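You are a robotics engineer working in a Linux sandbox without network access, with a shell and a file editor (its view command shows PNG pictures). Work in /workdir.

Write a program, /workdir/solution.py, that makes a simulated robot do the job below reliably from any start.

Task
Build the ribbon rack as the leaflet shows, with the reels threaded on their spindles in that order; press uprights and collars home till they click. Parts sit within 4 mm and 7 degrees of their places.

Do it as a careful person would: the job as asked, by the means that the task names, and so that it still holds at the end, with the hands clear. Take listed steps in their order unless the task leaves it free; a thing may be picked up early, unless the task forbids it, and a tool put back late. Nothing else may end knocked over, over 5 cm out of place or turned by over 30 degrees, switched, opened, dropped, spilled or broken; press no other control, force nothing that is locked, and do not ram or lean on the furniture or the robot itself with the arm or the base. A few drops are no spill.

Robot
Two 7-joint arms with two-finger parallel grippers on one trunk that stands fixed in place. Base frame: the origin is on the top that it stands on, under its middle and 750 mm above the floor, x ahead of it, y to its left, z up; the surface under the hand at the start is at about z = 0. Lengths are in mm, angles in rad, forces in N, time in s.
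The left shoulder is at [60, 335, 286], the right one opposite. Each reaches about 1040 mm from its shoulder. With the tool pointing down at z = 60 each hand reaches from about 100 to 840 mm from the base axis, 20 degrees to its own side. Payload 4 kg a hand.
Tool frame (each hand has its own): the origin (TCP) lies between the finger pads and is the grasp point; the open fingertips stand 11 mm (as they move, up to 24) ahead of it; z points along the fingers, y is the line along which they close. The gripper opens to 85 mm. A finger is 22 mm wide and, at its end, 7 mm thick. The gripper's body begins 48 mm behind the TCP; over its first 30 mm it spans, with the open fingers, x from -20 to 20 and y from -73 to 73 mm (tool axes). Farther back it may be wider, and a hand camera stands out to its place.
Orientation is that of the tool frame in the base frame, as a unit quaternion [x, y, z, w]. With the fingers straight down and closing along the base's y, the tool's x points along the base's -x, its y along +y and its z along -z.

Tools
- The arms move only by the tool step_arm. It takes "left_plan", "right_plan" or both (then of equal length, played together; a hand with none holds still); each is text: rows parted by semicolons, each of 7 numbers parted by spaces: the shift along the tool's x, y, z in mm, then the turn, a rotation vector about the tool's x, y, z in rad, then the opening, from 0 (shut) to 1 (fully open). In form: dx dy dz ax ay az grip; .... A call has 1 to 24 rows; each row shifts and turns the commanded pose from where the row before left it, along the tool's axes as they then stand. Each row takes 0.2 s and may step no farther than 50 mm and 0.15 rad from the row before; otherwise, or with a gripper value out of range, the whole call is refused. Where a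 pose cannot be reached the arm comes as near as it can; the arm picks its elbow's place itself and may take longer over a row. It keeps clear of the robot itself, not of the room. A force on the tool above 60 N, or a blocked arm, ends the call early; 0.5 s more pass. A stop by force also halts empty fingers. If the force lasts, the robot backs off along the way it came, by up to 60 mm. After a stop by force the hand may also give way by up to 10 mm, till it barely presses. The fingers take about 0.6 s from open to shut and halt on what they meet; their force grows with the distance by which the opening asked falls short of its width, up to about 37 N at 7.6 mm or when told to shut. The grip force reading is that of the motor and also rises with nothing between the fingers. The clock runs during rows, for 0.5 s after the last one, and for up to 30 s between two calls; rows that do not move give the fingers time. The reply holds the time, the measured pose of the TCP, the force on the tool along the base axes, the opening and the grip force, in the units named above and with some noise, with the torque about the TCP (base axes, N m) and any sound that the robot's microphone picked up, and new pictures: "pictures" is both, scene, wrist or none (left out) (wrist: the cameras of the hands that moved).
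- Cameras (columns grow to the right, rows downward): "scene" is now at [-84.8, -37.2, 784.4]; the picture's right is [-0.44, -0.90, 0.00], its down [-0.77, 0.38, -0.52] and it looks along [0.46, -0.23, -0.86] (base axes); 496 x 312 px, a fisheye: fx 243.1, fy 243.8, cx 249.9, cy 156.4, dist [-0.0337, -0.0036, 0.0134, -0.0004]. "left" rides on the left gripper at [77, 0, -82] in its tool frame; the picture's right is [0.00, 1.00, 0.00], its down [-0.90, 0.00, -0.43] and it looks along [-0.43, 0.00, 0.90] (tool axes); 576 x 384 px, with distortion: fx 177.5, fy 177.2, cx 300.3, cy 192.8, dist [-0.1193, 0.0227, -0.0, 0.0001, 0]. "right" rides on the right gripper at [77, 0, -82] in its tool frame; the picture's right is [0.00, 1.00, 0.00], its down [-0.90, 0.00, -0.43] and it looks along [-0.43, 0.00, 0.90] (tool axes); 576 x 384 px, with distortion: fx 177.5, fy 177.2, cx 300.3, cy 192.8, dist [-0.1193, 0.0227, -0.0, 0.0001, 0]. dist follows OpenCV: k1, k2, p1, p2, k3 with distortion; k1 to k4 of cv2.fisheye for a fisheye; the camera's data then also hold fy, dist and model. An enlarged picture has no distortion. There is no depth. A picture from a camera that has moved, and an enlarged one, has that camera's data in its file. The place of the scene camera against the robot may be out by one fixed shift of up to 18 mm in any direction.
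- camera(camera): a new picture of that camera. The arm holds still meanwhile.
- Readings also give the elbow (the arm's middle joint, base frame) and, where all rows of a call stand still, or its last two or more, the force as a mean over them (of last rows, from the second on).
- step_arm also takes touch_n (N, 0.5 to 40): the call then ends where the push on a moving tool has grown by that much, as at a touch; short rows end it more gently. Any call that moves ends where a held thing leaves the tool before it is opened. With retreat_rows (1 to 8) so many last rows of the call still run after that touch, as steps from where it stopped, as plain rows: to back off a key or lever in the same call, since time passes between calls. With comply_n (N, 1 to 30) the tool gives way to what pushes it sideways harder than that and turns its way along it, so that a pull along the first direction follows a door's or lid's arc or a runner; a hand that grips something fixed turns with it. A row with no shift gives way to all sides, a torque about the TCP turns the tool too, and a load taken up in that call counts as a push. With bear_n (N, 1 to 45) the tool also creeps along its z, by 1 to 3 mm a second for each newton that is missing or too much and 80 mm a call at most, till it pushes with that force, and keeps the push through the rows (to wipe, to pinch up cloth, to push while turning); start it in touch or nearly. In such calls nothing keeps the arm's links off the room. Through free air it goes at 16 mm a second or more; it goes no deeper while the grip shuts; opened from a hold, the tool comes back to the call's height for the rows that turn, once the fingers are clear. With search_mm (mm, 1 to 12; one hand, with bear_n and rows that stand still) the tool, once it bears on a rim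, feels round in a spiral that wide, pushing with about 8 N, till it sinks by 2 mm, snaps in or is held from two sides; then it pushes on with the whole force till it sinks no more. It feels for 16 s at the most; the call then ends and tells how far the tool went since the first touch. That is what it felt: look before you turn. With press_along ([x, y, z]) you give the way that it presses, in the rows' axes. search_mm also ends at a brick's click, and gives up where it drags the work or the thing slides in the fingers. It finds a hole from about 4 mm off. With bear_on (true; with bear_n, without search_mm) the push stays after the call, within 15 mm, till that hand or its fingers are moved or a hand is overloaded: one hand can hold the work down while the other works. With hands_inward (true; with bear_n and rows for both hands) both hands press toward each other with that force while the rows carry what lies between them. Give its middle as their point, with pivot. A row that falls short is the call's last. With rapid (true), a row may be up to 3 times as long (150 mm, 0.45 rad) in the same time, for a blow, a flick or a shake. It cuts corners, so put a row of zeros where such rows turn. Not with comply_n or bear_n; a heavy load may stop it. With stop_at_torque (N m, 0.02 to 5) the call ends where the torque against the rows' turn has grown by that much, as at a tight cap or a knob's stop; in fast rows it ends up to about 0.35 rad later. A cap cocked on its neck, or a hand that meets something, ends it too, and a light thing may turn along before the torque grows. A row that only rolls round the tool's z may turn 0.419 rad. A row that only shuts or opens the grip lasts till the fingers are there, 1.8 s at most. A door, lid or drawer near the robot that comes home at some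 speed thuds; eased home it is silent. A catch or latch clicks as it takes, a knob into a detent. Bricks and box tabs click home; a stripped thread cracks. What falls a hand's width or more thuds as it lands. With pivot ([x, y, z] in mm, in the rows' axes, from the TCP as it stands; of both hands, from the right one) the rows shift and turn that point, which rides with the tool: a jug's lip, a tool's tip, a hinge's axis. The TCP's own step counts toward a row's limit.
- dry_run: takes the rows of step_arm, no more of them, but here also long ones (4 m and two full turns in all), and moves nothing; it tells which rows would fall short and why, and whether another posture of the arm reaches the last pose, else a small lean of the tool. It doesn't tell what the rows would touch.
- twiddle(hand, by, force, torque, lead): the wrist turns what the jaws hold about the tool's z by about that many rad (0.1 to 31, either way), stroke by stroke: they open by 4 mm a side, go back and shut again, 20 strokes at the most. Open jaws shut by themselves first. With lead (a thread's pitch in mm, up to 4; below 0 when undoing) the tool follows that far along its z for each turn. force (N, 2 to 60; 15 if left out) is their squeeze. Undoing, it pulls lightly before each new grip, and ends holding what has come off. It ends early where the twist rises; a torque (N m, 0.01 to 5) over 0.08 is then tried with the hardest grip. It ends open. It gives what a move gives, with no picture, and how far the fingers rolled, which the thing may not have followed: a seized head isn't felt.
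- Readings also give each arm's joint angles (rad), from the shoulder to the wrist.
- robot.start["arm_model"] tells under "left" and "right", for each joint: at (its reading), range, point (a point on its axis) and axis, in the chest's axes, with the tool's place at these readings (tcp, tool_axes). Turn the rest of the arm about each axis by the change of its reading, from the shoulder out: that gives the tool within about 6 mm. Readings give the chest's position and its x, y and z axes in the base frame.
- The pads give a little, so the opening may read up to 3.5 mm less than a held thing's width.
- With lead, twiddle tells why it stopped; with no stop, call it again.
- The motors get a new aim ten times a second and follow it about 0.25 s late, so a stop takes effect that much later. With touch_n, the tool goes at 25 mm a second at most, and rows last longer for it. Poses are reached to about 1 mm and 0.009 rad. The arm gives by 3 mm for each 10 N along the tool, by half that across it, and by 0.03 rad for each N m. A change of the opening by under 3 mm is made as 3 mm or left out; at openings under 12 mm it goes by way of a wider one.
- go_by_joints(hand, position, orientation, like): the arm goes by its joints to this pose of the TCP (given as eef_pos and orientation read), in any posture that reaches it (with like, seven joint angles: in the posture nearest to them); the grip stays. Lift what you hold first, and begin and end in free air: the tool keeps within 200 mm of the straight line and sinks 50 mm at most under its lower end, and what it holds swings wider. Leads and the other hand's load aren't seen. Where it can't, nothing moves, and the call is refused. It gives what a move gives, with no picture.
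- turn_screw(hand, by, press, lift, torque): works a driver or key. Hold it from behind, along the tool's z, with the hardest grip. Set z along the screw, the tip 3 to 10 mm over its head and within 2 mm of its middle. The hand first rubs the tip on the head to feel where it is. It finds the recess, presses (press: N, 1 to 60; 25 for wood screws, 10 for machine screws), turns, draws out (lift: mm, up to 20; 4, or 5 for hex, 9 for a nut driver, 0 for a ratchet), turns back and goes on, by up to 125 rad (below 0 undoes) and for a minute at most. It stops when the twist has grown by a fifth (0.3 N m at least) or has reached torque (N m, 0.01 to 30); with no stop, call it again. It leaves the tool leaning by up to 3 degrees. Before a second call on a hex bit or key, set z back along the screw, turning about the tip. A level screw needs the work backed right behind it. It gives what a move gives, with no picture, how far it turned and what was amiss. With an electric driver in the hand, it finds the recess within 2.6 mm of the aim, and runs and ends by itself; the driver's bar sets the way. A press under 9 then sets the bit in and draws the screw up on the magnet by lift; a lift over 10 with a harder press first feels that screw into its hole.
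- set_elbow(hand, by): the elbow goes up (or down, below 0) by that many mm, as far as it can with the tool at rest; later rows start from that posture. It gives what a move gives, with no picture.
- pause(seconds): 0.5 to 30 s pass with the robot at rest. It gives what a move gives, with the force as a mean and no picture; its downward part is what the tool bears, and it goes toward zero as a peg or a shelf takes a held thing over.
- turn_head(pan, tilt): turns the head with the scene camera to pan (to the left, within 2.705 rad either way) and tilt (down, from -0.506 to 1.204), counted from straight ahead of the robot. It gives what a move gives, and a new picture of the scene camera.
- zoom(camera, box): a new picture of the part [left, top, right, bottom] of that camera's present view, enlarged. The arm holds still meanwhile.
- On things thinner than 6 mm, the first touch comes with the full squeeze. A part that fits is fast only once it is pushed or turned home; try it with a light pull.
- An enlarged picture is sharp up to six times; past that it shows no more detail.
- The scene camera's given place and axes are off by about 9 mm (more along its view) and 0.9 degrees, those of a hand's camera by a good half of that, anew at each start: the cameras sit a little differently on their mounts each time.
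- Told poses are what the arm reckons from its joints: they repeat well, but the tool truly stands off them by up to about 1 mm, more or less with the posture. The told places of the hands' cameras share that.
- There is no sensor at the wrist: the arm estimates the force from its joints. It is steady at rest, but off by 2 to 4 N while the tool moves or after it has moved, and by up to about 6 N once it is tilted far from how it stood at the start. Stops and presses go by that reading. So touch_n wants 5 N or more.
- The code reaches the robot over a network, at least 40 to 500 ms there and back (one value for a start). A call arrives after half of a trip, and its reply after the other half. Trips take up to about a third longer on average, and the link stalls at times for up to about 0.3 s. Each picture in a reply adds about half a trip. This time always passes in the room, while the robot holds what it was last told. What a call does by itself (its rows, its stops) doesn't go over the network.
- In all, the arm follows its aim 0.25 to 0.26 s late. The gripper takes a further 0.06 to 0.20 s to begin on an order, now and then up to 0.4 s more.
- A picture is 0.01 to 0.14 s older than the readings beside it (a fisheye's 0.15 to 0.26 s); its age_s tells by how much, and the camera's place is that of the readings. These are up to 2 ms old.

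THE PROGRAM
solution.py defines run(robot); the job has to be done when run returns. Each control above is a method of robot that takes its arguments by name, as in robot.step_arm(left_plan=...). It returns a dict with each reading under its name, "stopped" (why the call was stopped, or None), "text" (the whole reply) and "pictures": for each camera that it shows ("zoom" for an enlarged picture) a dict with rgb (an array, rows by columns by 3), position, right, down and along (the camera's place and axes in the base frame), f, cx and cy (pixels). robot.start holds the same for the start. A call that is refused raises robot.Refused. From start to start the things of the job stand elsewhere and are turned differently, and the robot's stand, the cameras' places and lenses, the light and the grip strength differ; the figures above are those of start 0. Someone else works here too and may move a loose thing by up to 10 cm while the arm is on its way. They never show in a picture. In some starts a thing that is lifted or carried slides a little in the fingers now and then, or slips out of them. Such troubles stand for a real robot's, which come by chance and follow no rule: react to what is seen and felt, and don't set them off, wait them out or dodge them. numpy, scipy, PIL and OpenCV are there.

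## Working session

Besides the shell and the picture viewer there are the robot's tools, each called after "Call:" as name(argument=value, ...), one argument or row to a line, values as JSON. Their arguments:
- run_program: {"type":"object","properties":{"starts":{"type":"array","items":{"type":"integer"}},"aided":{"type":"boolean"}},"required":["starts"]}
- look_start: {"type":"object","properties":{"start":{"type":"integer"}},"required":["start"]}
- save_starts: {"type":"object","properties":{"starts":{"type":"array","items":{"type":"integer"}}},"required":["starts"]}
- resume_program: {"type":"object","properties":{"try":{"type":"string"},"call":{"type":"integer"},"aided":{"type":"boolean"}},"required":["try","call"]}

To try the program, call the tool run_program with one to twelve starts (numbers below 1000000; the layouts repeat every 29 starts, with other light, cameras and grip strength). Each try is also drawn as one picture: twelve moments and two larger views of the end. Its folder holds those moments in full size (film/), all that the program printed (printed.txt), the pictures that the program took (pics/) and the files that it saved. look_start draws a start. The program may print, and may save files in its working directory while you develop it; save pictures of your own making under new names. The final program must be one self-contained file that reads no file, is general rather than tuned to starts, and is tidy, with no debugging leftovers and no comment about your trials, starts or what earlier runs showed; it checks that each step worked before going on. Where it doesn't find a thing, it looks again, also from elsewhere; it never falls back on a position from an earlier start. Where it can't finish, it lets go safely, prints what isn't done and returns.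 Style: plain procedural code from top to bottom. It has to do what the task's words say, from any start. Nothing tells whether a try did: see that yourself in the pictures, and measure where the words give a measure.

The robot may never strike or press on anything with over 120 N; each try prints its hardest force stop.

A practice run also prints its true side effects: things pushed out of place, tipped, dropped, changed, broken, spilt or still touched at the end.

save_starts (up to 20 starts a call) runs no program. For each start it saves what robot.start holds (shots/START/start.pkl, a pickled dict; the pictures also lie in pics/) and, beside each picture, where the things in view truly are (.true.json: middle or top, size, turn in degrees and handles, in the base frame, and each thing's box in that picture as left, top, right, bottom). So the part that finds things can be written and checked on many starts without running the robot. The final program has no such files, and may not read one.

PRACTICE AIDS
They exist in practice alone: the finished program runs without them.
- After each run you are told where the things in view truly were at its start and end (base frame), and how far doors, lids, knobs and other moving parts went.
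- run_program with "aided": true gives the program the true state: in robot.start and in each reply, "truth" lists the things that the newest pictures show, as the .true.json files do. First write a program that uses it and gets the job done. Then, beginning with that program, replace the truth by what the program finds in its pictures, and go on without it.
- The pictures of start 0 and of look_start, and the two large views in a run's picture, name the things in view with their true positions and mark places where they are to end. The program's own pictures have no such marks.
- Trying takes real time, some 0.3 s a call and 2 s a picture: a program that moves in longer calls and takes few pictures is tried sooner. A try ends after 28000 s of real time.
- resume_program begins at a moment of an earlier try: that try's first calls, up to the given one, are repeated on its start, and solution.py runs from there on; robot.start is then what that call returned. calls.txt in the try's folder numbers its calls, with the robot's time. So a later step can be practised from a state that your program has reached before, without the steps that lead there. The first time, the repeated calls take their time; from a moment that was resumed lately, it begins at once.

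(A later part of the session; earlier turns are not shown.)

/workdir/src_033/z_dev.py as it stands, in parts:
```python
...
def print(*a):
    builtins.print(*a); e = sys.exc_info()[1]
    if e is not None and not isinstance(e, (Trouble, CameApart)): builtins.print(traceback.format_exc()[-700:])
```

```bash
cd /workdir; cat src/db_search.py
```

```text
def settled(part, ray):
    """The part's pose, slid along the line of sight till it rests on the table or on other parts."""
    skin, others = placed(part['pose'], part['shape']['skin']), [other for other in PARTS.values() if other is not part]

    def free(up):
        skins = [skin + up * ray + (x, y, 0) for x in (0, -4, 4) for y in (0, -4, 4)]
        return skin[:, 2].min() + up > 0 and any(all(distance_to(other, moved) > 0 for other in others) for moved in skins)

    was_free = free(0)
    for up in np.arange(0, 14, 0.5) * (-1 if was_free else 1):
        if free(up) != was_free:
            return shifted(part['pose'], up * ray)
    return part['pose']


def colour_of(view, part):
    """Hue, saturation and brightness."""
    middle = middle_of(part['shape'])
    points = placed(part['pose'], middle + 0.75 * (part['shape']['skin'] - middle))
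    rgb = np.median(sample(view['rgb'], pixels(view, points)), axis=0)
    return cv2.cvtColor(np.float32([[rgb]]) / 255, cv2.COLOR_RGB2HSV)[0, 0]


def colour_gap(colour, kind):
    if kind not in COLOURS:
        return 0.0
    return np.hypot(abs(chroma(*colour[:2]) - chroma(*COLOURS[kind][:2])), 0.4 * (colour[2] - COLOURS[kind][2]))


def has_its_colours(view, part):
    """Whether the view shows the part's own colours there, and not rather those of a reel that lies under it."""
    if part['kind'] in THREADED:
        return colour_share(part, [view], part['pose'][None]) > 0.3 or part['pose'][2, 2] > 0.95
    colour = colour_of(view, part)
    rivals = [other for other in PARTS.values()
              if is_disc(part) and is_disc(other) and gap(part['pose'], other['pose'])[0] < 30]
    return colour_gap(colour, part['kind']) <= min([0.3] + [colour_gap(colour, other['kind']) for other in rivals])


def is_vacant(part, frame):
    """Whether no known part lies where this one would at that pose."""
    middle = placed(frame, middle_of(part['shape']))
    return all(np.linalg.norm(centre_of(other) - middle) > 8 for other in PARTS.values() if is_disc(other) == is_disc(part))


def sightings(kind, views, on_side, height, count):
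    """What may be loose parts of this kind, with their middles at about this height."""
    shape = shape_of(kind)
    sides = (90, -90) if kind == 'upright' else (90,)
    turns = [spun(Z, yaw) @ spun(Y, side) for side in sides for yaw in range(0, 360, 3)] if on_side else [pose()]
    turns = [each @ pose(-middle_of(shape)) for each in turns]
    top, scale = 0 if on_side else shape['high'][2], 2.5 if kind == 'upright' else 1.5
    rough = [(score, shifted(frame, height * Z), view) for view in views
             for score, frame in matches(view, shape, turns, height + top, scale, count, 20)]
    taken = [centre_of(part) for part in PARTS.values() if part['on'] is None and is_small(part)]
    found = []
    for _, frame, view in sorted(rough, key=lambda each: -each[0]):
        middle = placed(frame, middle_of(shape))
        if len(found) < count and all(np.hypot(*(middle - other)[:2]) > 15 for other in taken):
            taken.append(middle)
            part = new_part('sighting', kind, frame)
            ray = line_of_sight(view, part)
            part['pose'], share = fit_loose(part, [view], ray)
            seen = len(edges_in(view, part, part['pose'])) / len(edges_from(eye_pose(view)[:3, 3], shape, part['pose']))
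            found.append({'share': share * seen ** 0.2, 'colour': colour_of(view, part), 'ray': ray, 'rough': frame,
                          'part': part, 'view': view})
    return found


def look_from(sides, points, height, margin):
    """A picture of the points from each of these places beside them."""
    spot = pose(points.mean(0) * (1, 1, 0), bench_axes()[:3, :3])
    return [view for side in sides for view in look_down(spot @ pose((*side, 0)), [points], height, margin)]


def look_closely(part, ray):
    """Fits a part to two close pictures from either side. Returns whether they bear out its shape and colour."""
    views = look_from(((-80, 50), (80, 10)), outline_of(part), 200, 25)
    if not views:
        return False
    part['pose'] = fit_loose(part, views, ray)[0]
    check_part(part, views)
    merits = [fit(part, [view], freedom(2, 0.5), 2.0)[1] - colour_gap(colour_of(view, part), part['kind']) for view in views]
    return np.mean(merits) > GOOD_FIT - 0.1


def search(kinds, views, on_side, height):
    """Looks for the lost parts of these kinds, which have about the same shape, and tells them apart by colour."""
    lost = [part for part in LOST.values() if part['kind'] in kinds]
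    found = sightings(lost[0]['kind'], views, on_side, height, len(lost) + 5) if lost else []
    while lost and found:
        merit = np.array([[each['share'] - colour_gap(each['colour'], part['kind']) for each in found] for part in lost])
        i, j = np.unravel_index(merit.argmax(), merit.shape)
        part, sighting = lost[i], found.pop(j)
        if merit[i, j] < 0.4:
            break
        if part['kind'] in UPPER_REELS + LOWER_REELS and not on_side:
            top = sighting['part']['pose'] @ pose(sighting['part']['shape']['high'] * Z)
            part['pose'] = top @ pose(-part['shape']['high'] * Z)
            part['pose'] = settled(part, sighting['ray'])
            sure = merit[i, j] > GOOD_FIT and check_part(part, [sighting['view']])
        else:
            part['pose'] = sighting['rough']
            sure = look_closely(part, sighting['ray'])
        if sure and is_vacant(part, part['pose']):
            find(lost.pop(i), settled(part, sighting['ray']), None)


def edge_volume(views, grid, directions):
    """For each direction and each point of the grid: how well the views bear out an edge there that no known part has."""
    volume = np.zeros((len(directions), *grid.shape[:-1]), np.float32)
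    for view in views:
        spots, scale = pixels(view, grid), view['f'] / np.linalg.norm(eye_pose(view)[:3, 3] - grid.mean((0, 1, 2)))
        field = sample(np.pad(edge_field(view['rgb'], 1.5 * scale)[1:-1, 1:-1], ((1, 1), (1, 1), (0, 0))), spots)
        slopes = np.stack([pixels(view, grid + step) - spots for step in np.eye(3)], -1).astype(np.float32)
        for i, direction in enumerate(directions.astype(np.float32)):
            volume[i] += (field * across_doubled(unit(slopes @ direction))).sum(-1) / len(views)
    points = grid.reshape(-1, 3)
    room = np.min([points[:, 2]] + [distances_to(part, points) for part in PARTS.values()], 0).reshape(grid.shape[:-1])
    return np.where(room < -6, np.float32(-0.3), maximum_filter(volume * (room > 3), (1, 2, 2, 2)))


def tumbled(part):
    """Turns about the part's middle that cover the ways in which it may lean or stand."""
    if part['kind'] == 'upright':
        angles = product(range(0, 360, 8), range(-16, 17, 8), range(-88, 89, 8))
    elif is_disc(part):
        angles = product(range(0, 360, 12), [0], range(0, 91, 10))
    else:
        angles = product(range(0, 360, 6), [0], range(0, 139, 6))
    return [spun(Z, yaw) @ spun(X, pitch) @ spun(Y, lean) @ pose(-middle_of(part['shape'])) for yaw, pitch, lean in angles]


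def fallen_guesses(part, views, spot, count):
    """The poses, with the part's middle round this spot, whose edges agree best with the views."""
    step, rim, size = (3.0, 11, (27, 27, 24)) if is_disc(part) else (5.0, 20, (53, 53, 26))
    corner = np.r_[spot[:2] - step * (size[0] // 2), 0]
    grid = corner + step * (np.moveaxis(np.indices(np.add(size, 2 * rim)), 0, -1) - rim)
    directions = unit(np.array([way for way in product(range(-2, 3), repeat=3)
                                if way > (0, 0, 0) and np.gcd.reduce(way) == 1]))
    volume, found = edge_volume(views, grid, directions), []
    for frame in tumbled(part):
        edges = np.vstack([edges_from(eye_pose(view)[:3, 3] - spot, part['shape'], frame) for view in views])
        edges = edges[np.linspace(0, len(edges) - 1, 70).astype(int)]
        cells = np.round(placed(frame, edges[:, :3]) / step).astype(int) + rim
        ways = np.abs(edges[:, 3:] @ frame[:3, :3].T @ directions.T).argmax(1)
        score = np.zeros(size, np.float32)
        for way, (x, y, z) in zip(ways, cells):
            score += volume[way, x:x + size[0], y:y + size[1], z:z + size[2]]
        found.append((score.max(), shifted(frame, corner + step * np.array(np.unravel_index(score.argmax(), size)))))
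    return distinct(part, [frame for _, frame in sorted(found, key=lambda each: -each[0])], count, 14)


def colour_spot(view, colours):
    """How clearly the view shows a patch of these colours that is no known thing, and where that is on the bench."""
    height, size, surround = (0, 10, 1) if len(colours) == 1 else (35, 26, 0)
    small = cv2.resize(view['rgb'], None, fx=1 / 6, fy=1 / 6, interpolation=cv2.INTER_AREA)
    spots, eye = 6 * np.argwhere(np.ones(small.shape[:2]))[:, ::-1] + 2.5, eye_pose(view)[:3, 3]
    known = [(part['shape'], part['pose']) for part in PARTS.values() if is_small(part) or part['kind'] == 'leaflet']
    known.append((fingers_shape(view['opening']), view['tool']))
    free = ~np.any([hidden_by(*thing, on_plane(view, spots, height), eye, 2) for thing in known], 0).reshape(small.shape[:2])
    blur, score = size * view['f'] / eye[2] / 6, 1.0
    for colour in colours:
        match = colour_match(small, colour) ** 3 * free
        if colour in ('white', 'collar'):
            match *= np.exp(-((small.max(2) / 255 - (colour == 'white') * 0.8 - 0.15) / 0.2) ** 2)
        score *= np.maximum(0, cv2.GaussianBlur(match, (0, 0), blur) - surround * cv2.GaussianBlur(match, (0, 0), 3 * blur))
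    return score.max(), on_plane(view, spots[score.argmax()], 30)[0]


def coloured_guesses(part, views, view):
    """The poses of threaded reels, along the line on which this view shows their colours, that suit the views best."""
    spot, reels = colour_spot(view, THREADED[part['kind']])[1], THREADED[part['kind']]
    middle = np.mean([reel_seat(colour)[:3, 3] for colour in reels], 0)
    frames = [pose(spot + (eye_pose(view)[:3, 3] - spot) * t - middle) for t in np.linspace(0, 0.3, 12)]
    for count, shift, degrees, keep in ((12000, 10, 180, 60), (4000, 6, 10, 30), (3000, 3, 4, 100)):
        frames = jolted(part, frames, count, shift, degrees)
        frames = frames[above_ground(part, frames)]
        frames = frames[np.argsort(-colour_share(part, views, frames))[:keep]]
    return distinct(part, frames, 4, 12)


def fit_fallen(part, views, guesses):
    """Fits a part that may lean or stand anyhow, from rough guesses. Returns its pose and the share borne out."""
    fits = [(part['pose'], 0.0)]
    for guess in guesses:
        closer = best_guesses(dict(part, pose=guess), views, jolted(part, guess, 2000, 3.5, 3))
        frame, share = best_fit(part, views, freedom(6, 6), closer, 4.0)
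        seen = sum(len(edges_in(view, part, frame)) for view in views)
        whole = sum(len(edges_from(eye_pose(view)[:3, 3], part['shape'], frame)) for view in views)
        fits.append((frame, share * (seen / whole) ** 0.3))
    return max(fits, key=lambda found: found[1])


def look_about(points, margin=14):
    """Three close pictures of these points, from different sides."""
    return look_from(((-85, 30), (0, -50), (85, 30)), points, 225, margin)


def space_round(spot, size):
    return placed(pose(spot * (1, 1, 0), bench_axes()[:3, :3]), block(-size, size, -size, size, 10, 70))


def search_by_colours(part, kinds, views):
    """Looks for a lost spindle with reels, which is of one of these kinds, wherever the views show their colours."""
    def guesses(trial):
        return coloured_guesses(trial, views, max(views, key=lambda view: colour_spot(view, THREADED[trial['kind']])[0]))

    def colours(trial):
        return colour_share(trial, views, trial['pose'][None])[0]

    trials = [new_part(part['name'], kind, pose()) for kind in kinds]
    for trial in trials:
        trial['pose'] = guesses(trial)[0]
    rough = max(trials, key=lambda trial: len(THREADED[trial['kind']]) * (colours(trial) - 0.35))
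    views = look_about(space_round(centre_of(rough), 60 if len(kinds) == 1 else 100)) if colours(rough) > 0.35 else []
    if not views:
        return
    for trial in trials:
        trial['pose'], trial['share'] = fit_fallen(trial, views, [rough['pose']] + guesses(trial))
    best = max(trials, key=lambda trial: len(THREADED[trial['kind']]) * (colours(trial) + trial['share'] - 1.1))
    if best['share'] > proof_for(best) and colours(best) > 0.4:
        part.update(kind=best['kind'], shape=best['shape'])
        find(part, best['pose'], None)
        for colour in OPEN_ROLLS.get(best['kind'], ()):
            del LOST[colour]


def may_be_at(part, frame, views):
    return is_vacant(part, frame) and any(has_its_colours(view, dict(part, pose=frame)) for view in views)


def search_near(part, spots):
    """Looks closely round these spots for a lost part that may lean on something or stand on its rim."""
    for spot in spots:
        views = look_about(space_round(spot, 50 if is_disc(part) else 95))
        if len(views) > 1:
            frame, share = fit_fallen(part, views, fallen_guesses(part, views, spot, 12))
            if share > GOOD_FIT and may_be_at(part, frame, views):
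                find(part, frame, None)
                return


def colour_spots(views, colour):
    """The few spots at which the views show this colour best."""
    spots = []
    for score, spot in sorted((colour_spot(view, [colour]) for view in views), key=lambda found: -found[0]):
        if score > 0.05 and all(np.linalg.norm(spot - other) > 30 for other in spots):
            spots.append(spot)
    return spots[:3]


def shown_at(part, views, reach=8.0):
    """The pose, close to the supposed one, at which the views that see most of the part bear it out; or None."""
    counts = [len(edges_in(view, part, part['pose'])) * view['f'] for view in views]
    for i in np.argsort(counts)[:-4:-1]:
        frame, share = refit(part, [views[i]], reach) if counts[i] > 0.4 * max(counts) else (None, 0)
        if share > proof_for(part) and has_its_colours(views[i], dict(part, pose=frame)):
            return frame
    return None


def is_shown(part, views, reach=8.0):
    """Whether the views bear the part out; its pose is put right where it has clearly moved."""
    frame = shown_at(part, views, reach)
    if frame is not None and np.abs(outline_of(dict(part, pose=frame)) - outline_of(part))[:, :2].max() > 6:
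        move_part(part, frame)
    return frame is not None


def shown_astray(part, views):
    """The pose at which the views show the part askew in or beside the seat that it is supposed in; or None."""
    guesses = best_guesses(part, views, near(part['pose'], 26, 2, heights=(0, 6)))
    frame, share = fit_fallen(part, views, [part['pose']] + guesses) if len(views) > 1 else (None, 0)
    if share > GOOD_FIT + 0.05 and not sits_at(dict(part, pose=frame), part['pose']) and may_be_at(part, frame, views):
        return frame
    return None


def search_seats(part, views):
    """Looks for a lost part where it has sat or was to sit: in these views, and then from close by."""
    for close, (on, seat) in product((False, True), part['seats']):
        trial = dict(part, pose=on['pose'] @ seat, on=on)
        if is_vacant(part, trial['pose']) and on['name'] in PARTS and not can_roll(on) and (close or on['kind'] != 'rack'):
            looks = look_about(outline_of(trial), 30) if close else views
            frame = shown_astray(trial, looks) if close and 'taken_from' in part else None
            if frame is not None:
                return find(part, frame, None)
            frame = shown_at(trial, looks)
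            if frame is not None and gap(frame, trial['pose'])[0] < (5 if is_disc(part) else 10):
                return find(part, trial['pose'], on)
    return None


def take_stock():
    """Looks over the whole bench: which parts are still where they were, and where the others are."""
    views = look_round(STATE['rounds'])
    STATE['rounds'] += 1
    for part in list(PARTS.values()):
        bare = not any(other['on'] is part for other in PARTS.values())
        if part['kind'] in ('base', 'rack', 'tray', 'mat') and not is_shown(part, views):
            is_shown(part, views, 110)
        elif is_small(part) and bare and part['on'] in (None, PARTS['tray'], PARTS.get('rack')) and not is_shown(part, views):
            lose(part)
    for name in ROLLS:
        for member in LOST.pop(name)['members'] if name in LOST and STATE['popped'] else ():
            lose(member)
    for part in list(LOST.values()):
        search_seats(part, views)
    for name, spindle in STATE['spindles'].items():
        kinds = [kind for kind, reels in OPEN_ROLLS.items() if set(reels) <= set(LOST) & set(ROLLS[name])]
        if name in LOST:
            search_by_colours(LOST[name], [name], views)
        elif spindle['name'] in LOST and kinds:
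            search_by_colours(spindle, kinds, views)
    search(['upright'], views, True, 22)
    search(UPPER_REELS + LOWER_REELS, views, False, 18)
    for ground, (kind, height) in product((MAT_TOP, BASE_TOP - 2), (('spindle', 8), ('bar', 7), ('collar', 3))):
        search([kind], views, kind != 'collar', ground + height)
    for part in sorted(LOST.values(), key=is_disc, reverse=True):
        spots = [part['last_seen']] if 'taken_from' in part and part['kind'] not in THREADED else []
        search_near(part, colour_spots(views, part['kind']) + spots if is_disc(part) else spots)
    for name, spindle in STATE['spindles'].items():
        pack(spindle, ROLLS[name])
```

Call:
run_program(
  starts=[1025,1026,1027,1028,1029,1053],
)

```text
start 1025: the program ran to its end; ended at 1219 s after 564 calls; force stops 0; side effects: none; picture: runs/036_start1025/film.png
truly, at the start (base frame, mm): ribbon rack base middle [532.0, -56.0, 12.0], turned 86.0 degrees; reel spindle middle [480.0, -275.0, 84.0], turned 90.0 degrees; narrow ribbon reel middle [619.0, 292.0, 18.0], turned 114.0 degrees; narrow ribbon reel middle [700.0, 290.0, 10.0], turned -101.0 degrees; narrow ribbon reel middle [477.0, 121.0, 18.0], turned 90.0 degrees; narrow ribbon reel middle [454.0, 296.0, 18.0], turned 90.0 degrees; narrow ribbon reel middle [626.0, 210.0, 18.0], turned 90.0 degrees; reel spindle middle [500.0, -213.0, 30.0], turned 70.0 degrees; wide ribbon reel middle [373.0, 271.0, 13.0], turned -113.0 degrees; wide ribbon reel middle [540.0, 296.0, 21.0], turned 90.0 degrees; wide ribbon reel middle [704.0, -74.0, 13.0], turned 56.0 degrees; wide ribbon reel middle [472.0, 214.0, 21.0], turned 19.0 degrees; guide bar middle [644.0, -395.0, 13.0], turned -66.0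 degrees; rack upright middle [483.0, -405.0, 69.0], turned 90.0 degrees; rack upright middle [483.0, -345.0, 69.0], turned 90.0 degrees; spindle collar middle [697.0, -372.0, 5.0], turned 174.0 degrees
truly, at the end (base frame, mm): ribbon rack base middle [531.0, -55.0, 12.0], turned 86.0 degrees; reel spindle middle [481.0, -51.0, 119.0], turned 176.0 degrees; narrow ribbon reel middle [478.0, -94.0, 118.0], turned 176.0 degrees; narrow ribbon reel middle [479.0, -74.0, 118.0], turned -4.0 degrees; narrow ribbon reel middle [481.0, -54.0, 118.0], turned 176.0 degrees; narrow ribbon reel middle [482.0, -34.0, 118.0], turned 176.0 degrees; narrow ribbon reel middle [483.0, -13.0, 118.0], turned 176.0 degrees; reel spindle middle [542.0, -56.0, 69.0], turned -4.0 degrees; wide ribbon reel middle [540.0, -96.0, 68.0], turned 176.0 degrees; wide ribbon reel middle [541.0, -70.0, 68.0], turned -3.0 degrees; wide ribbon reel middle [543.0, -45.0, 68.0], turned -4.0 degrees; wide ribbon reel middle [545.0, -20.0, 68.0], turned -4.0 degrees; guide bar middle [590.0, -60.0, 50.0], turned -94.0 degrees; rack upright middle [526.0, -121.0, 72.0], turned 86.0 degrees; rack upright middle [536.0, 11.0, 72.0], turned 86.0 degrees; spindle collar middle [485.0, 3.0, 119.0], turned 176.0 degrees
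Looking again: the fingers missed the spindle 2.
The rack is built.

start 1026: the program ran to its end; ended at 1187 s after 550 calls; force stops 0; side effects: none; picture: runs/036_start1026/film.png
truly, at the start (base frame, mm): ribbon rack base middle [380.0, -51.0, 12.0], turned 143.0 degrees; reel spindle middle [601.0, -400.0, 14.0], turned -141.0 degrees; narrow ribbon reel middle [173.0, 116.0, 18.0], turned 135.0 degrees; narrow ribbon reel middle [338.0, 312.0, 10.0], turned 48.0 degrees; narrow ribbon reel middle [294.0, 116.0, 18.0], turned 135.0 degrees; narrow ribbon reel middle [112.0, 177.0, 18.0], turned 135.0 degrees; narrow ribbon reel middle [294.0, 238.0, 18.0], turned 135.0 degrees; reel spindle middle [491.0, -166.0, 84.0], turned 135.0 degrees; wide ribbon reel middle [202.0, -18.0, 13.0], turned -42.0 degrees; wide ribbon reel middle [173.0, 238.0, 21.0], turned 135.0 degrees; wide ribbon reel middle [502.0, 77.0, 13.0], turned 101.0 degrees; wide ribbon reel middle [233.0, 177.0, 21.0], turned 135.0 degrees; guide bar middle [679.0, -113.0, 24.0], turned 135.0 degrees; rack upright middle [628.0, -298.0, 69.0], turned 135.0 degrees; rack upright middle [585.0, -256.0, 69.0], turned 135.0 degrees; spindle collar middle [755.0, -204.0, 13.0], turned 167.0 degrees
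truly, at the end (base frame, mm): ribbon rack base middle [380.0, -51.0, 12.0], turned 143.0 degrees; reel spindle middle [387.0, -40.0, 69.0], turned -127.0 degrees; narrow ribbon reel middle [384.0, -119.0, 118.0], turned -127.0 degrees; narrow ribbon reel middle [368.0, -107.0, 118.0], turned 53.0 degrees; narrow ribbon reel middle [352.0, -95.0, 118.0], turned -127.0 degrees; narrow ribbon reel middle [336.0, -83.0, 118.0], turned -127.0 degrees; narrow ribbon reel middle [319.0, -70.0, 118.0], turned -127.0 degrees; reel spindle middle [350.0, -93.0, 119.0], turned -127.0 degrees; wide ribbon reel middle [419.0, -65.0, 68.0], turned 53.0 degrees; wide ribbon reel middle [399.0, -50.0, 68.0], turned -127.0 degrees; wide ribbon reel middle [379.0, -35.0, 68.0], turned -127.0 degrees; wide ribbon reel middle [358.0, -18.0, 68.0], turned -127.0 degrees; guide bar middle [416.0, -4.0, 50.0], turned 143.0 degrees; rack upright middle [433.0, -91.0, 72.0], turned 143.0 degrees; rack upright middle [327.0, -11.0, 72.0], turned 143.0 degrees; spindle collar middle [344.0, -8.0, 69.0], turned -127.0 degrees
Looking again: the upright 1 slipped out.
Looking again: the fingers missed the white.
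The rack is built.

start 1027: the program ran to its end; ended at 993 s after 508 calls; force stops 0; side effects: none; picture: runs/036_start1027/film.png
truly, at the start (base frame, mm): ribbon rack base middle [458.0, -66.0, 12.0], turned 93.0 degrees; reel spindle middle [695.0, -340.0, 15.0], turned 116.0 degrees; narrow ribbon reel middle [454.0, 210.0, 18.0], turned 90.0 degrees; narrow ribbon reel middle [626.0, 296.0, 18.0], turned 90.0 degrees; narrow ribbon reel middle [540.0, 124.0, 18.0], turned 90.0 degrees; narrow ribbon reel middle [420.0, 292.0, 18.0], turned -178.0 degrees; narrow ribbon reel middle [676.0, 218.0, 16.0], turned 82.0 degrees; reel spindle middle [480.0, -215.0, 84.0], turned 90.0 degrees; wide ribbon reel middle [454.0, 124.0, 21.0], turned 90.0 degrees; wide ribbon reel middle [540.0, 296.0, 21.0], turned 90.0 degrees; wide ribbon reel middle [635.0, 14.0, 13.0], turned 99.0 degrees; wide ribbon reel middle [540.0, 210.0, 21.0], turned 90.0 degrees; guide bar middle [580.0, -407.0, 19.0], turned 143.0 degrees; rack upright middle [483.0, -405.0, 69.0], turned 90.0 degrees; rack upright middle [483.0, -345.0, 69.0], turned 90.0 degrees; spindle collar middle [596.0, -302.0, 13.0], turned -120.0 degrees
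truly, at the end (base frame, mm): ribbon rack base middle [457.0, -65.0, 12.0], turned 94.0 degrees; reel spindle middle [468.0, -64.0, 69.0], turned 4.0 degrees; narrow ribbon reel middle [409.0, -111.0, 118.0], turned -176.0 degrees; narrow ribbon reel middle [407.0, -91.0, 118.0], turned -176.0 degrees; narrow ribbon reel middle [406.0, -71.0, 118.0], turned -176.0 degrees; narrow ribbon reel middle [404.0, -51.0, 118.0], turned -176.0 degrees; narrow ribbon reel middle [403.0, -30.0, 118.0], turned 4.0 degrees; reel spindle middle [406.0, -68.0, 119.0], turned -176.0 degrees; wide ribbon reel middle [471.0, -105.0, 68.0], turned -176.0 degrees; wide ribbon reel middle [469.0, -80.0, 68.0], turned -176.0 degrees; wide ribbon reel middle [468.0, -55.0, 68.0], turned -176.0 degrees; wide ribbon reel middle [465.0, -28.0, 68.0], turned -176.0 degrees; guide bar middle [514.0, -61.0, 50.0], turned 94.0 degrees; rack upright middle [461.0, -131.0, 72.0], turned 94.0 degrees; rack upright middle [452.0, 1.0, 72.0], turned 94.0 degrees; spindle collar middle [464.0, -10.0, 69.0], turned 4.0 degrees
The rack is built.

start 1028: the program ran to its end; ended at 1064 s after 542 calls; force stops 0; side effects: none; picture: runs/036_start1028/film.png
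truly, at the start (base frame, mm): ribbon rack base middle [524.0, -63.0, 12.0], turned 91.0 degrees; reel spindle middle [626.0, -377.0, 19.0], turned 35.0 degrees; narrow ribbon reel middle [398.0, 207.0, 15.0], turned 1.0 degrees; narrow ribbon reel middle [626.0, 296.0, 18.0], turned 90.0 degrees; narrow ribbon reel middle [540.0, 124.0, 18.0], turned 90.0 degrees; narrow ribbon reel middle [388.0, 291.0, 10.0], turned -169.0 degrees; narrow ribbon reel middle [708.0, 269.0, 10.0], turned -75.0 degrees; reel spindle middle [480.0, -215.0, 84.0], turned 90.0 degrees; wide ribbon reel middle [388.0, 119.0, 16.0], turned -48.0 degrees; wide ribbon reel middle [540.0, 296.0, 21.0], turned 90.0 degrees; wide ribbon reel middle [619.0, 92.0, 21.0], turned -67.0 degrees; wide ribbon reel middle [538.0, 222.0, 21.0], turned -158.0 degrees; guide bar middle [608.0, -447.0, 12.0], turned -10.0 degrees; rack upright middle [483.0, -405.0, 69.0], turned 90.0 degrees; rack upright middle [483.0, -345.0, 69.0], turned 90.0 degrees; spindle collar middle [613.0, -296.0, 13.0], turned -115.0 degrees
truly, at the end (base frame, mm): ribbon rack base middle [522.0, -60.0, 12.0], turned 91.0 degrees; reel spindle middle [533.0, -60.0, 69.0], turned -179.0 degrees; narrow ribbon reel middle [472.0, -104.0, 118.0], turned 1.0 degrees; narrow ribbon reel middle [472.0, -84.0, 118.0], turned 1.0 degrees; narrow ribbon reel middle [471.0, -64.0, 118.0], turned 1.0 degrees; narrow ribbon reel middle [471.0, -44.0, 118.0], turned -179.0 degrees; narrow ribbon reel middle [471.0, -23.0, 118.0], turned 2.0 degrees; reel spindle middle [471.0, -61.0, 119.0], turned 1.0 degrees; wide ribbon reel middle [534.0, -101.0, 68.0], turned -179.0 degrees; wide ribbon reel middle [533.0, -76.0, 68.0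], turned 1.0 degrees; wide ribbon reel middle [533.0, -50.0, 68.0], turned -179.0 degrees; wide ribbon reel middle [533.0, -24.0, 68.0], turned 1.0 degrees; guide bar middle [581.0, -59.0, 50.0], turned 91.0 degrees; rack upright middle [523.0, -126.0, 72.0], turned 91.0 degrees; rack upright middle [521.0, 6.0, 72.0], turned 91.0 degrees; spindle collar middle [532.0, -6.0, 69.0], turned -179.0 degrees
The rack is built.

start 1029: the program ran to its end; ended at 977 s after 521 calls; force stops 0; side effects: none; picture: runs/036_start1029/film.png
truly, at the start (base frame, mm): ribbon rack base middle [483.0, -33.0, 12.0], turned 88.0 degrees; reel spindle middle [426.0, -463.0, 20.0], turned 126.0 degrees; narrow ribbon reel middle [384.0, 205.0, 10.0], turned -108.0 degrees; narrow ribbon reel middle [626.0, 296.0, 18.0], turned 90.0 degrees; narrow ribbon reel middle [527.0, 139.0, 18.0], turned -97.0 degrees; narrow ribbon reel middle [454.0, 296.0, 18.0], turned 90.0 degrees; narrow ribbon reel middle [626.0, 210.0, 18.0], turned 90.0 degrees; reel spindle middle [480.0, -215.0, 84.0], turned 90.0 degrees; wide ribbon reel middle [454.0, 124.0, 21.0], turned 90.0 degrees; wide ribbon reel middle [540.0, 296.0, 21.0], turned 90.0 degrees; wide ribbon reel middle [678.0, -26.0, 13.0], turned 121.0 degrees; wide ribbon reel middle [540.0, 210.0, 21.0], turned 90.0 degrees; guide bar middle [652.0, -384.0, 13.0], turned 41.0 degrees; rack upright middle [483.0, -405.0, 69.0], turned 90.0 degrees; rack upright middle [483.0, -345.0, 69.0], turned 90.0 degrees; spindle collar middle [714.0, -370.0, 5.0], turned -172.0 degrees
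truly, at the end (base frame, mm): ribbon rack base middle [483.0, -32.0, 12.0], turned 88.0 degrees; reel spindle middle [495.0, -33.0, 69.0], turned -2.0 degrees; narrow ribbon reel middle [429.0, -73.0, 118.0], turned -2.0 degrees; narrow ribbon reel middle [430.0, -53.0, 118.0], turned 178.0 degrees; narrow ribbon reel middle [431.0, -33.0, 118.0], turned -2.0 degrees; narrow ribbon reel middle [432.0, -13.0, 118.0], turned -2.0 degrees; narrow ribbon reel middle [433.0, 8.0, 118.0], turned 178.0 degrees; reel spindle middle [431.0, -29.0, 119.0], turned 178.0 degrees; wide ribbon reel middle [494.0, -74.0, 68.0], turned -2.0 degrees; wide ribbon reel middle [495.0, -49.0, 68.0], turned -2.0 degrees; wide ribbon reel middle [496.0, 3.0, 68.0], turned -3.0 degrees; guide bar middle [542.0, -35.0, 50.0], turned 87.0 degrees; rack upright middle [480.0, -98.0, 72.0], turned 88.0 degrees; rack upright middle [486.0, 34.0, 72.0], turned 88.0 degrees; spindle collar middle [497.0, 21.0, 69.0], turned -2.0 degrees; spindle collar middle [434.0, 24.0, 119.0], turned 178.0 degrees
The rack is built.

start 1053: the program ran to its end; ended at 1469 s after 726 calls; force stops 0; side effects: none; picture: runs/036_start1053/film.png
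truly, at the start (base frame, mm): ribbon rack base middle [512.0, -105.0, 12.0], turned 99.0 degrees; reel spindle middle [701.0, -371.0, 13.0], turned 96.0 degrees; narrow ribbon reel middle [454.0, 160.0, 18.0], turned 90.0 degrees; narrow ribbon reel middle [626.0, 246.0, 18.0], turned 90.0 degrees; narrow ribbon reel middle [540.0, 74.0, 18.0], turned 90.0 degrees; narrow ribbon reel middle [454.0, 246.0, 18.0], turned 90.0 degrees; narrow ribbon reel middle [711.0, 150.0, 10.0], turned -179.0 degrees; reel spindle middle [484.0, -268.0, 84.0], turned 87.0 degrees; wide ribbon reel middle [388.0, 71.0, 16.0], turned 110.0 degrees; wide ribbon reel middle [526.0, 183.0, 21.0], turned 176.0 degrees; wide ribbon reel middle [688.0, -58.0, 13.0], turned -59.0 degrees; wide ribbon reel middle [607.0, 160.0, 21.0], turned -83.0 degrees; guide bar middle [653.0, -450.0, 13.0], turned 27.0 degrees; rack upright middle [478.0, -458.0, 69.0], turned 87.0 degrees; rack upright middle [481.0, -398.0, 69.0], turned 87.0 degrees; spindle collar middle [606.0, -408.0, 13.0], turned -80.0 degrees
truly, at the end (base frame, mm): ribbon rack base middle [511.0, -105.0, 12.0], turned 99.0 degrees; reel spindle middle [521.0, -103.0, 69.0], turned 9.0 degrees; narrow ribbon reel middle [467.0, -156.0, 118.0], turned -171.0 degrees; narrow ribbon reel middle [464.0, -136.0, 118.0], turned 9.0 degrees; narrow ribbon reel middle [461.0, -117.0, 118.0], turned 9.0 degrees; narrow ribbon reel middle [457.0, -97.0, 118.0], turned 9.0 degrees; narrow ribbon reel middle [454.0, -76.0, 118.0], turned -171.0 degrees; reel spindle middle [460.0, -113.0, 119.0], turned 9.0 degrees; wide ribbon reel middle [528.0, -144.0, 68.0], turned 9.0 degrees; wide ribbon reel middle [524.0, -119.0, 68.0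], turned 9.0 degrees; wide ribbon reel middle [516.0, -68.0, 68.0], turned -172.0 degrees; guide bar middle [568.0, -94.0, 50.0], turned 99.0 degrees; rack upright middle [521.0, -170.0, 72.0], turned 99.0 degrees; rack upright middle [500.0, -39.0, 72.0], turned 99.0 degrees; spindle collar middle [513.0, -50.0, 69.0], turned -171.0 degrees; spindle collar middle [452.0, -60.0, 119.0], turned 9.0 degrees
Looking again: something is in the way of the blue.
Looking again: the spindle 1 is not to be seen.
Looking again: the teal slipped out.
The rack is built.
```

```bash
cd /workdir; grep -n "#" src/c_vision.py src/da_survey.py | cut -c1-170; grep -n -i -E "start [0-9]|trial run|earlier|debug|TODO|truth" solution.py | cut -c1-160; python3 - <<'E'
import ast,re
s=open('/workdir/solution.py').read(); t=ast.parse(s)
names=[n.name for n in t.body if isinstance(n,(ast.FunctionDef,ast.ClassDef))]
for n in t.body:
    if isinstance(n,ast.Assign):
        names+=[x.id for tg in n.targets for x in ast.walk(tg) if isinstance(x,ast.Name)]
    if isinstance(n,(ast.Import,ast.ImportFrom)): names+=[a.asname or a.name for a in n.names]
print('unused:',[n for n in names if len(re.findall(r'\b'+n+r'\b',s))<2], 'dups:',{n for n in names if names.count(n)>1})
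E
cmp solution.py runs/034_start1001/solution.py && echo same
```

```text
src/c_vision.py:1:# ---------------------------------------------------------------- pictures and model fitting
src/da_survey.py:1:# ---------------------------------------------------------------- finding things
unused: [] dups: set()
same
```

```bash
cd /workdir; python3 - <<'E'
import numpy as np,cv2,glob,os
# base xy, yaw | upper spindle | 5 narrow | lower spindle | 4 wide | bar | uprights
D={1020:((525,-51),95,[(474,-56),(478,-99),(477,-79),(475,-59),(473,-39),(471,-18),(536,-49),(540,-90),(538,-65),(536,-40),(533,-14),(584,-46),(531,-117),(519,15)]),
1021:((505,-143),8,[(499,-91),(455,-97),(475,-95),(495,-92),(515,-89),(536,-85),(508,-153),(467,-159),(492,-156),(516,-152),(543,-148),(514,-200),(440,-152),(570,-133)]),
1022:((467,-94),83,[(415,-87),(410,-130),(412,-111),(415,-91),(417,-71),(420,-50),(477,-96),(473,-136),(476,-111),(478,-87),(482,-60),(525,-100),(459,-160),(474,-29)]),
1023:((537,-66),-170,[(546,-116),(589,-108),(569,-112),(550,-116),(530,-119),(509,-123),(535,-55),(575,-48),(551,-53),(526,-57),(500,-62),(528,-8),(602,-55),(473,-78)]),
1025:((531,-55),86,[(481,-51),(478,-94),(479,-74),(481,-54),(482,-34),(483,-13),(542,-56),(540,-96),(541,-70),(543,-45),(545,-20),(590,-60),(526,-121),(536,11)]),
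1026:((380,-51),143,[(350,-93),(384,-119),(368,-107),(352,-95),(336,-83),(319,-70),(387,-40),(419,-65),(399,-50),(379,-35),(358,-18),(416,-4),(433,-91),(327,-11)]),
1027:((457,-65),94,[(406,-68),(409,-111),(407,-91),(406,-71),(404,-51),(403,-30),(468,-64),(471,-105),(469,-80),(468,-55),(465,-28),(514,-61),(461,-131),(452,1)]),
1028:((522,-60),91,[(471,-61),(472,-104),(472,-84),(471,-64),(471,-44),(471,-23),(533,-60),(534,-101),(533,-76),(533,-50),(533,-24),(581,-59),(523,-126),(521,6)]),
1029:((483,-32),88,[(431,-29),(429,-73),(430,-53),(431,-33),(432,-13),(433,8),(495,-33),(494,-74),(495,-49),None,(496,3),(542,-35),(480,-98),(486,34)]),
1053:((511,-105),99,[(460,-113),(467,-156),(464,-136),(461,-117),(457,-97),(454,-76),(521,-103),(528,-144),(524,-119),None,(516,-68),(568,-94),(521,-170),(500,-39)])}
N=[(0,51)]+[(21+10+20*i-74.6,51) for i in range(5)]+[(0,-11.7)]+[(21+12.5+25*i-74.6,-11.7) for i in range(4)]+[(0,-58.5),(-65.8,0),(65.8,0)]
ims=[]
for s,(b,y,P) in D.items():
    c,n=np.cos(np.radians(y)),np.sin(np.radians(y)); R=np.array([[c,-n],[n,c]])
    print(s,'worst',round(max(np.linalg.norm((np.array(p)-b)@R-q) for p,q in zip(P,N) if p),1),end='; ')
    fs=sorted(glob.glob(f'runs/03[56]_start{s}/pics/*.png'),key=lambda f:int(os.path.basename(f).split('_')[0]))[-9:]
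    best=None
    for f in fs:
        im=cv2.imread(f); h=cv2.cvtColor(im,cv2.COLOR_BGR2HSV).astype(int)
        sc=min(((abs(h[...,0]-c)<8)&(h[...,1]>70)&(h[...,2]>40)).sum() for c in (53,86,110,141))
        if best is None or sc>best[0]: best=(sc,im)
    im=cv2.resize(best[1],(384,256)); cv2.putText(im,str(s),(3,15),0,.5,(0,255,255),1); ims.append(im)
while len(ims)%4: ims.append(ims[0]*0)
cv2.imwrite('/tmp/m.png',np.vstack([np.hstack(ims[i:i+4]) for i in range(0,len(ims),4)]))
E
echo; grep -l "slipped out" runs/03[456]_start*/printed.txt | wc -l;  grep -l -E "missed|in the way" runs/03[456]_start*/printed.txt | wc -l; grep -l "rack is built" runs/03[456]_start*/printed.txt | wc -l
```

```text
1020 worst 2.3; 1021 worst 3.4; 1022 worst 1.9; 1023 worst 2.3; 1025 worst 2.2; 1026 worst 3.8; 1027 worst 2.7; 1028 worst 1.9; 1029 worst 1.9; 1053 worst 2.1; 
9
7
28
```

View /tmp/m.png

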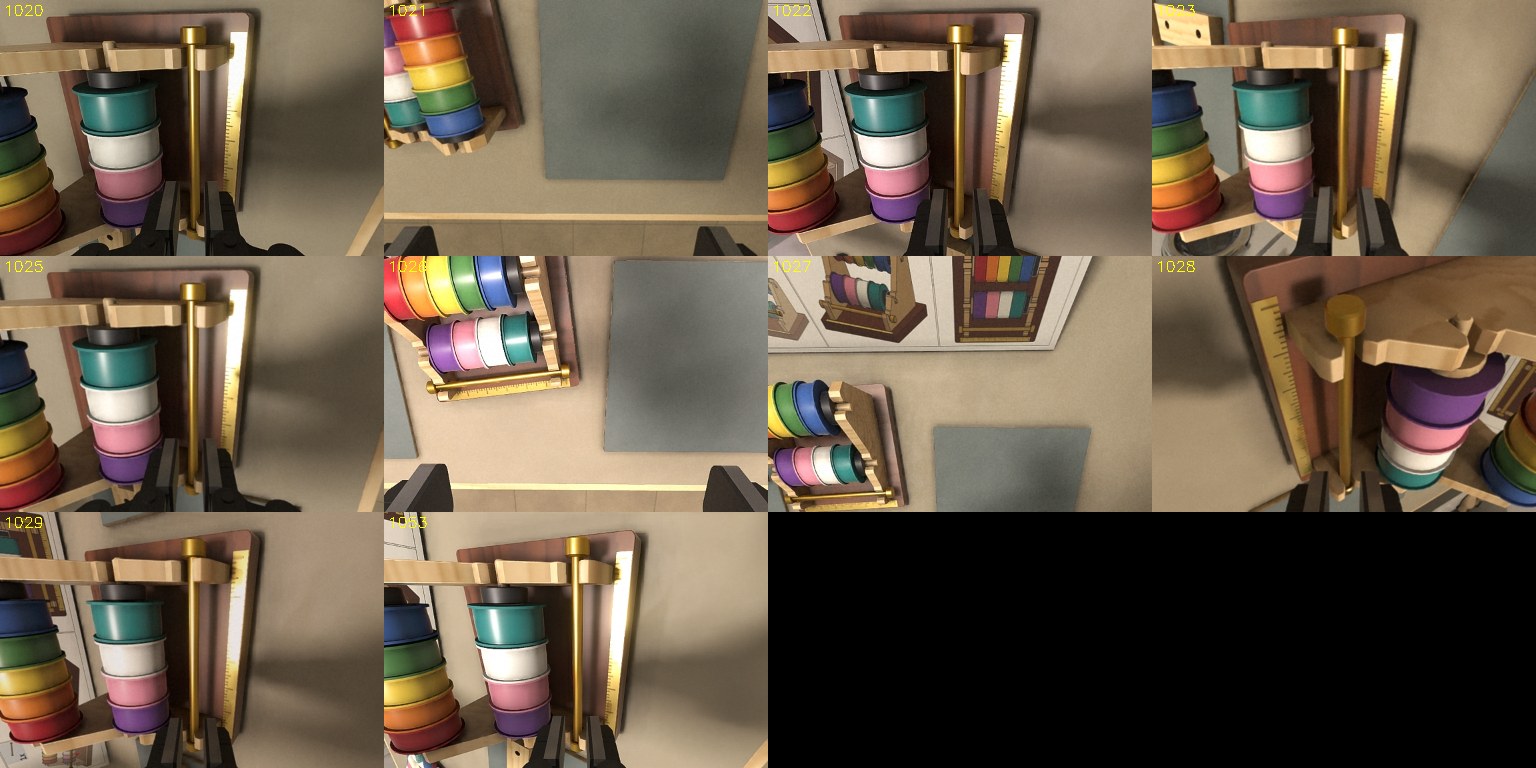

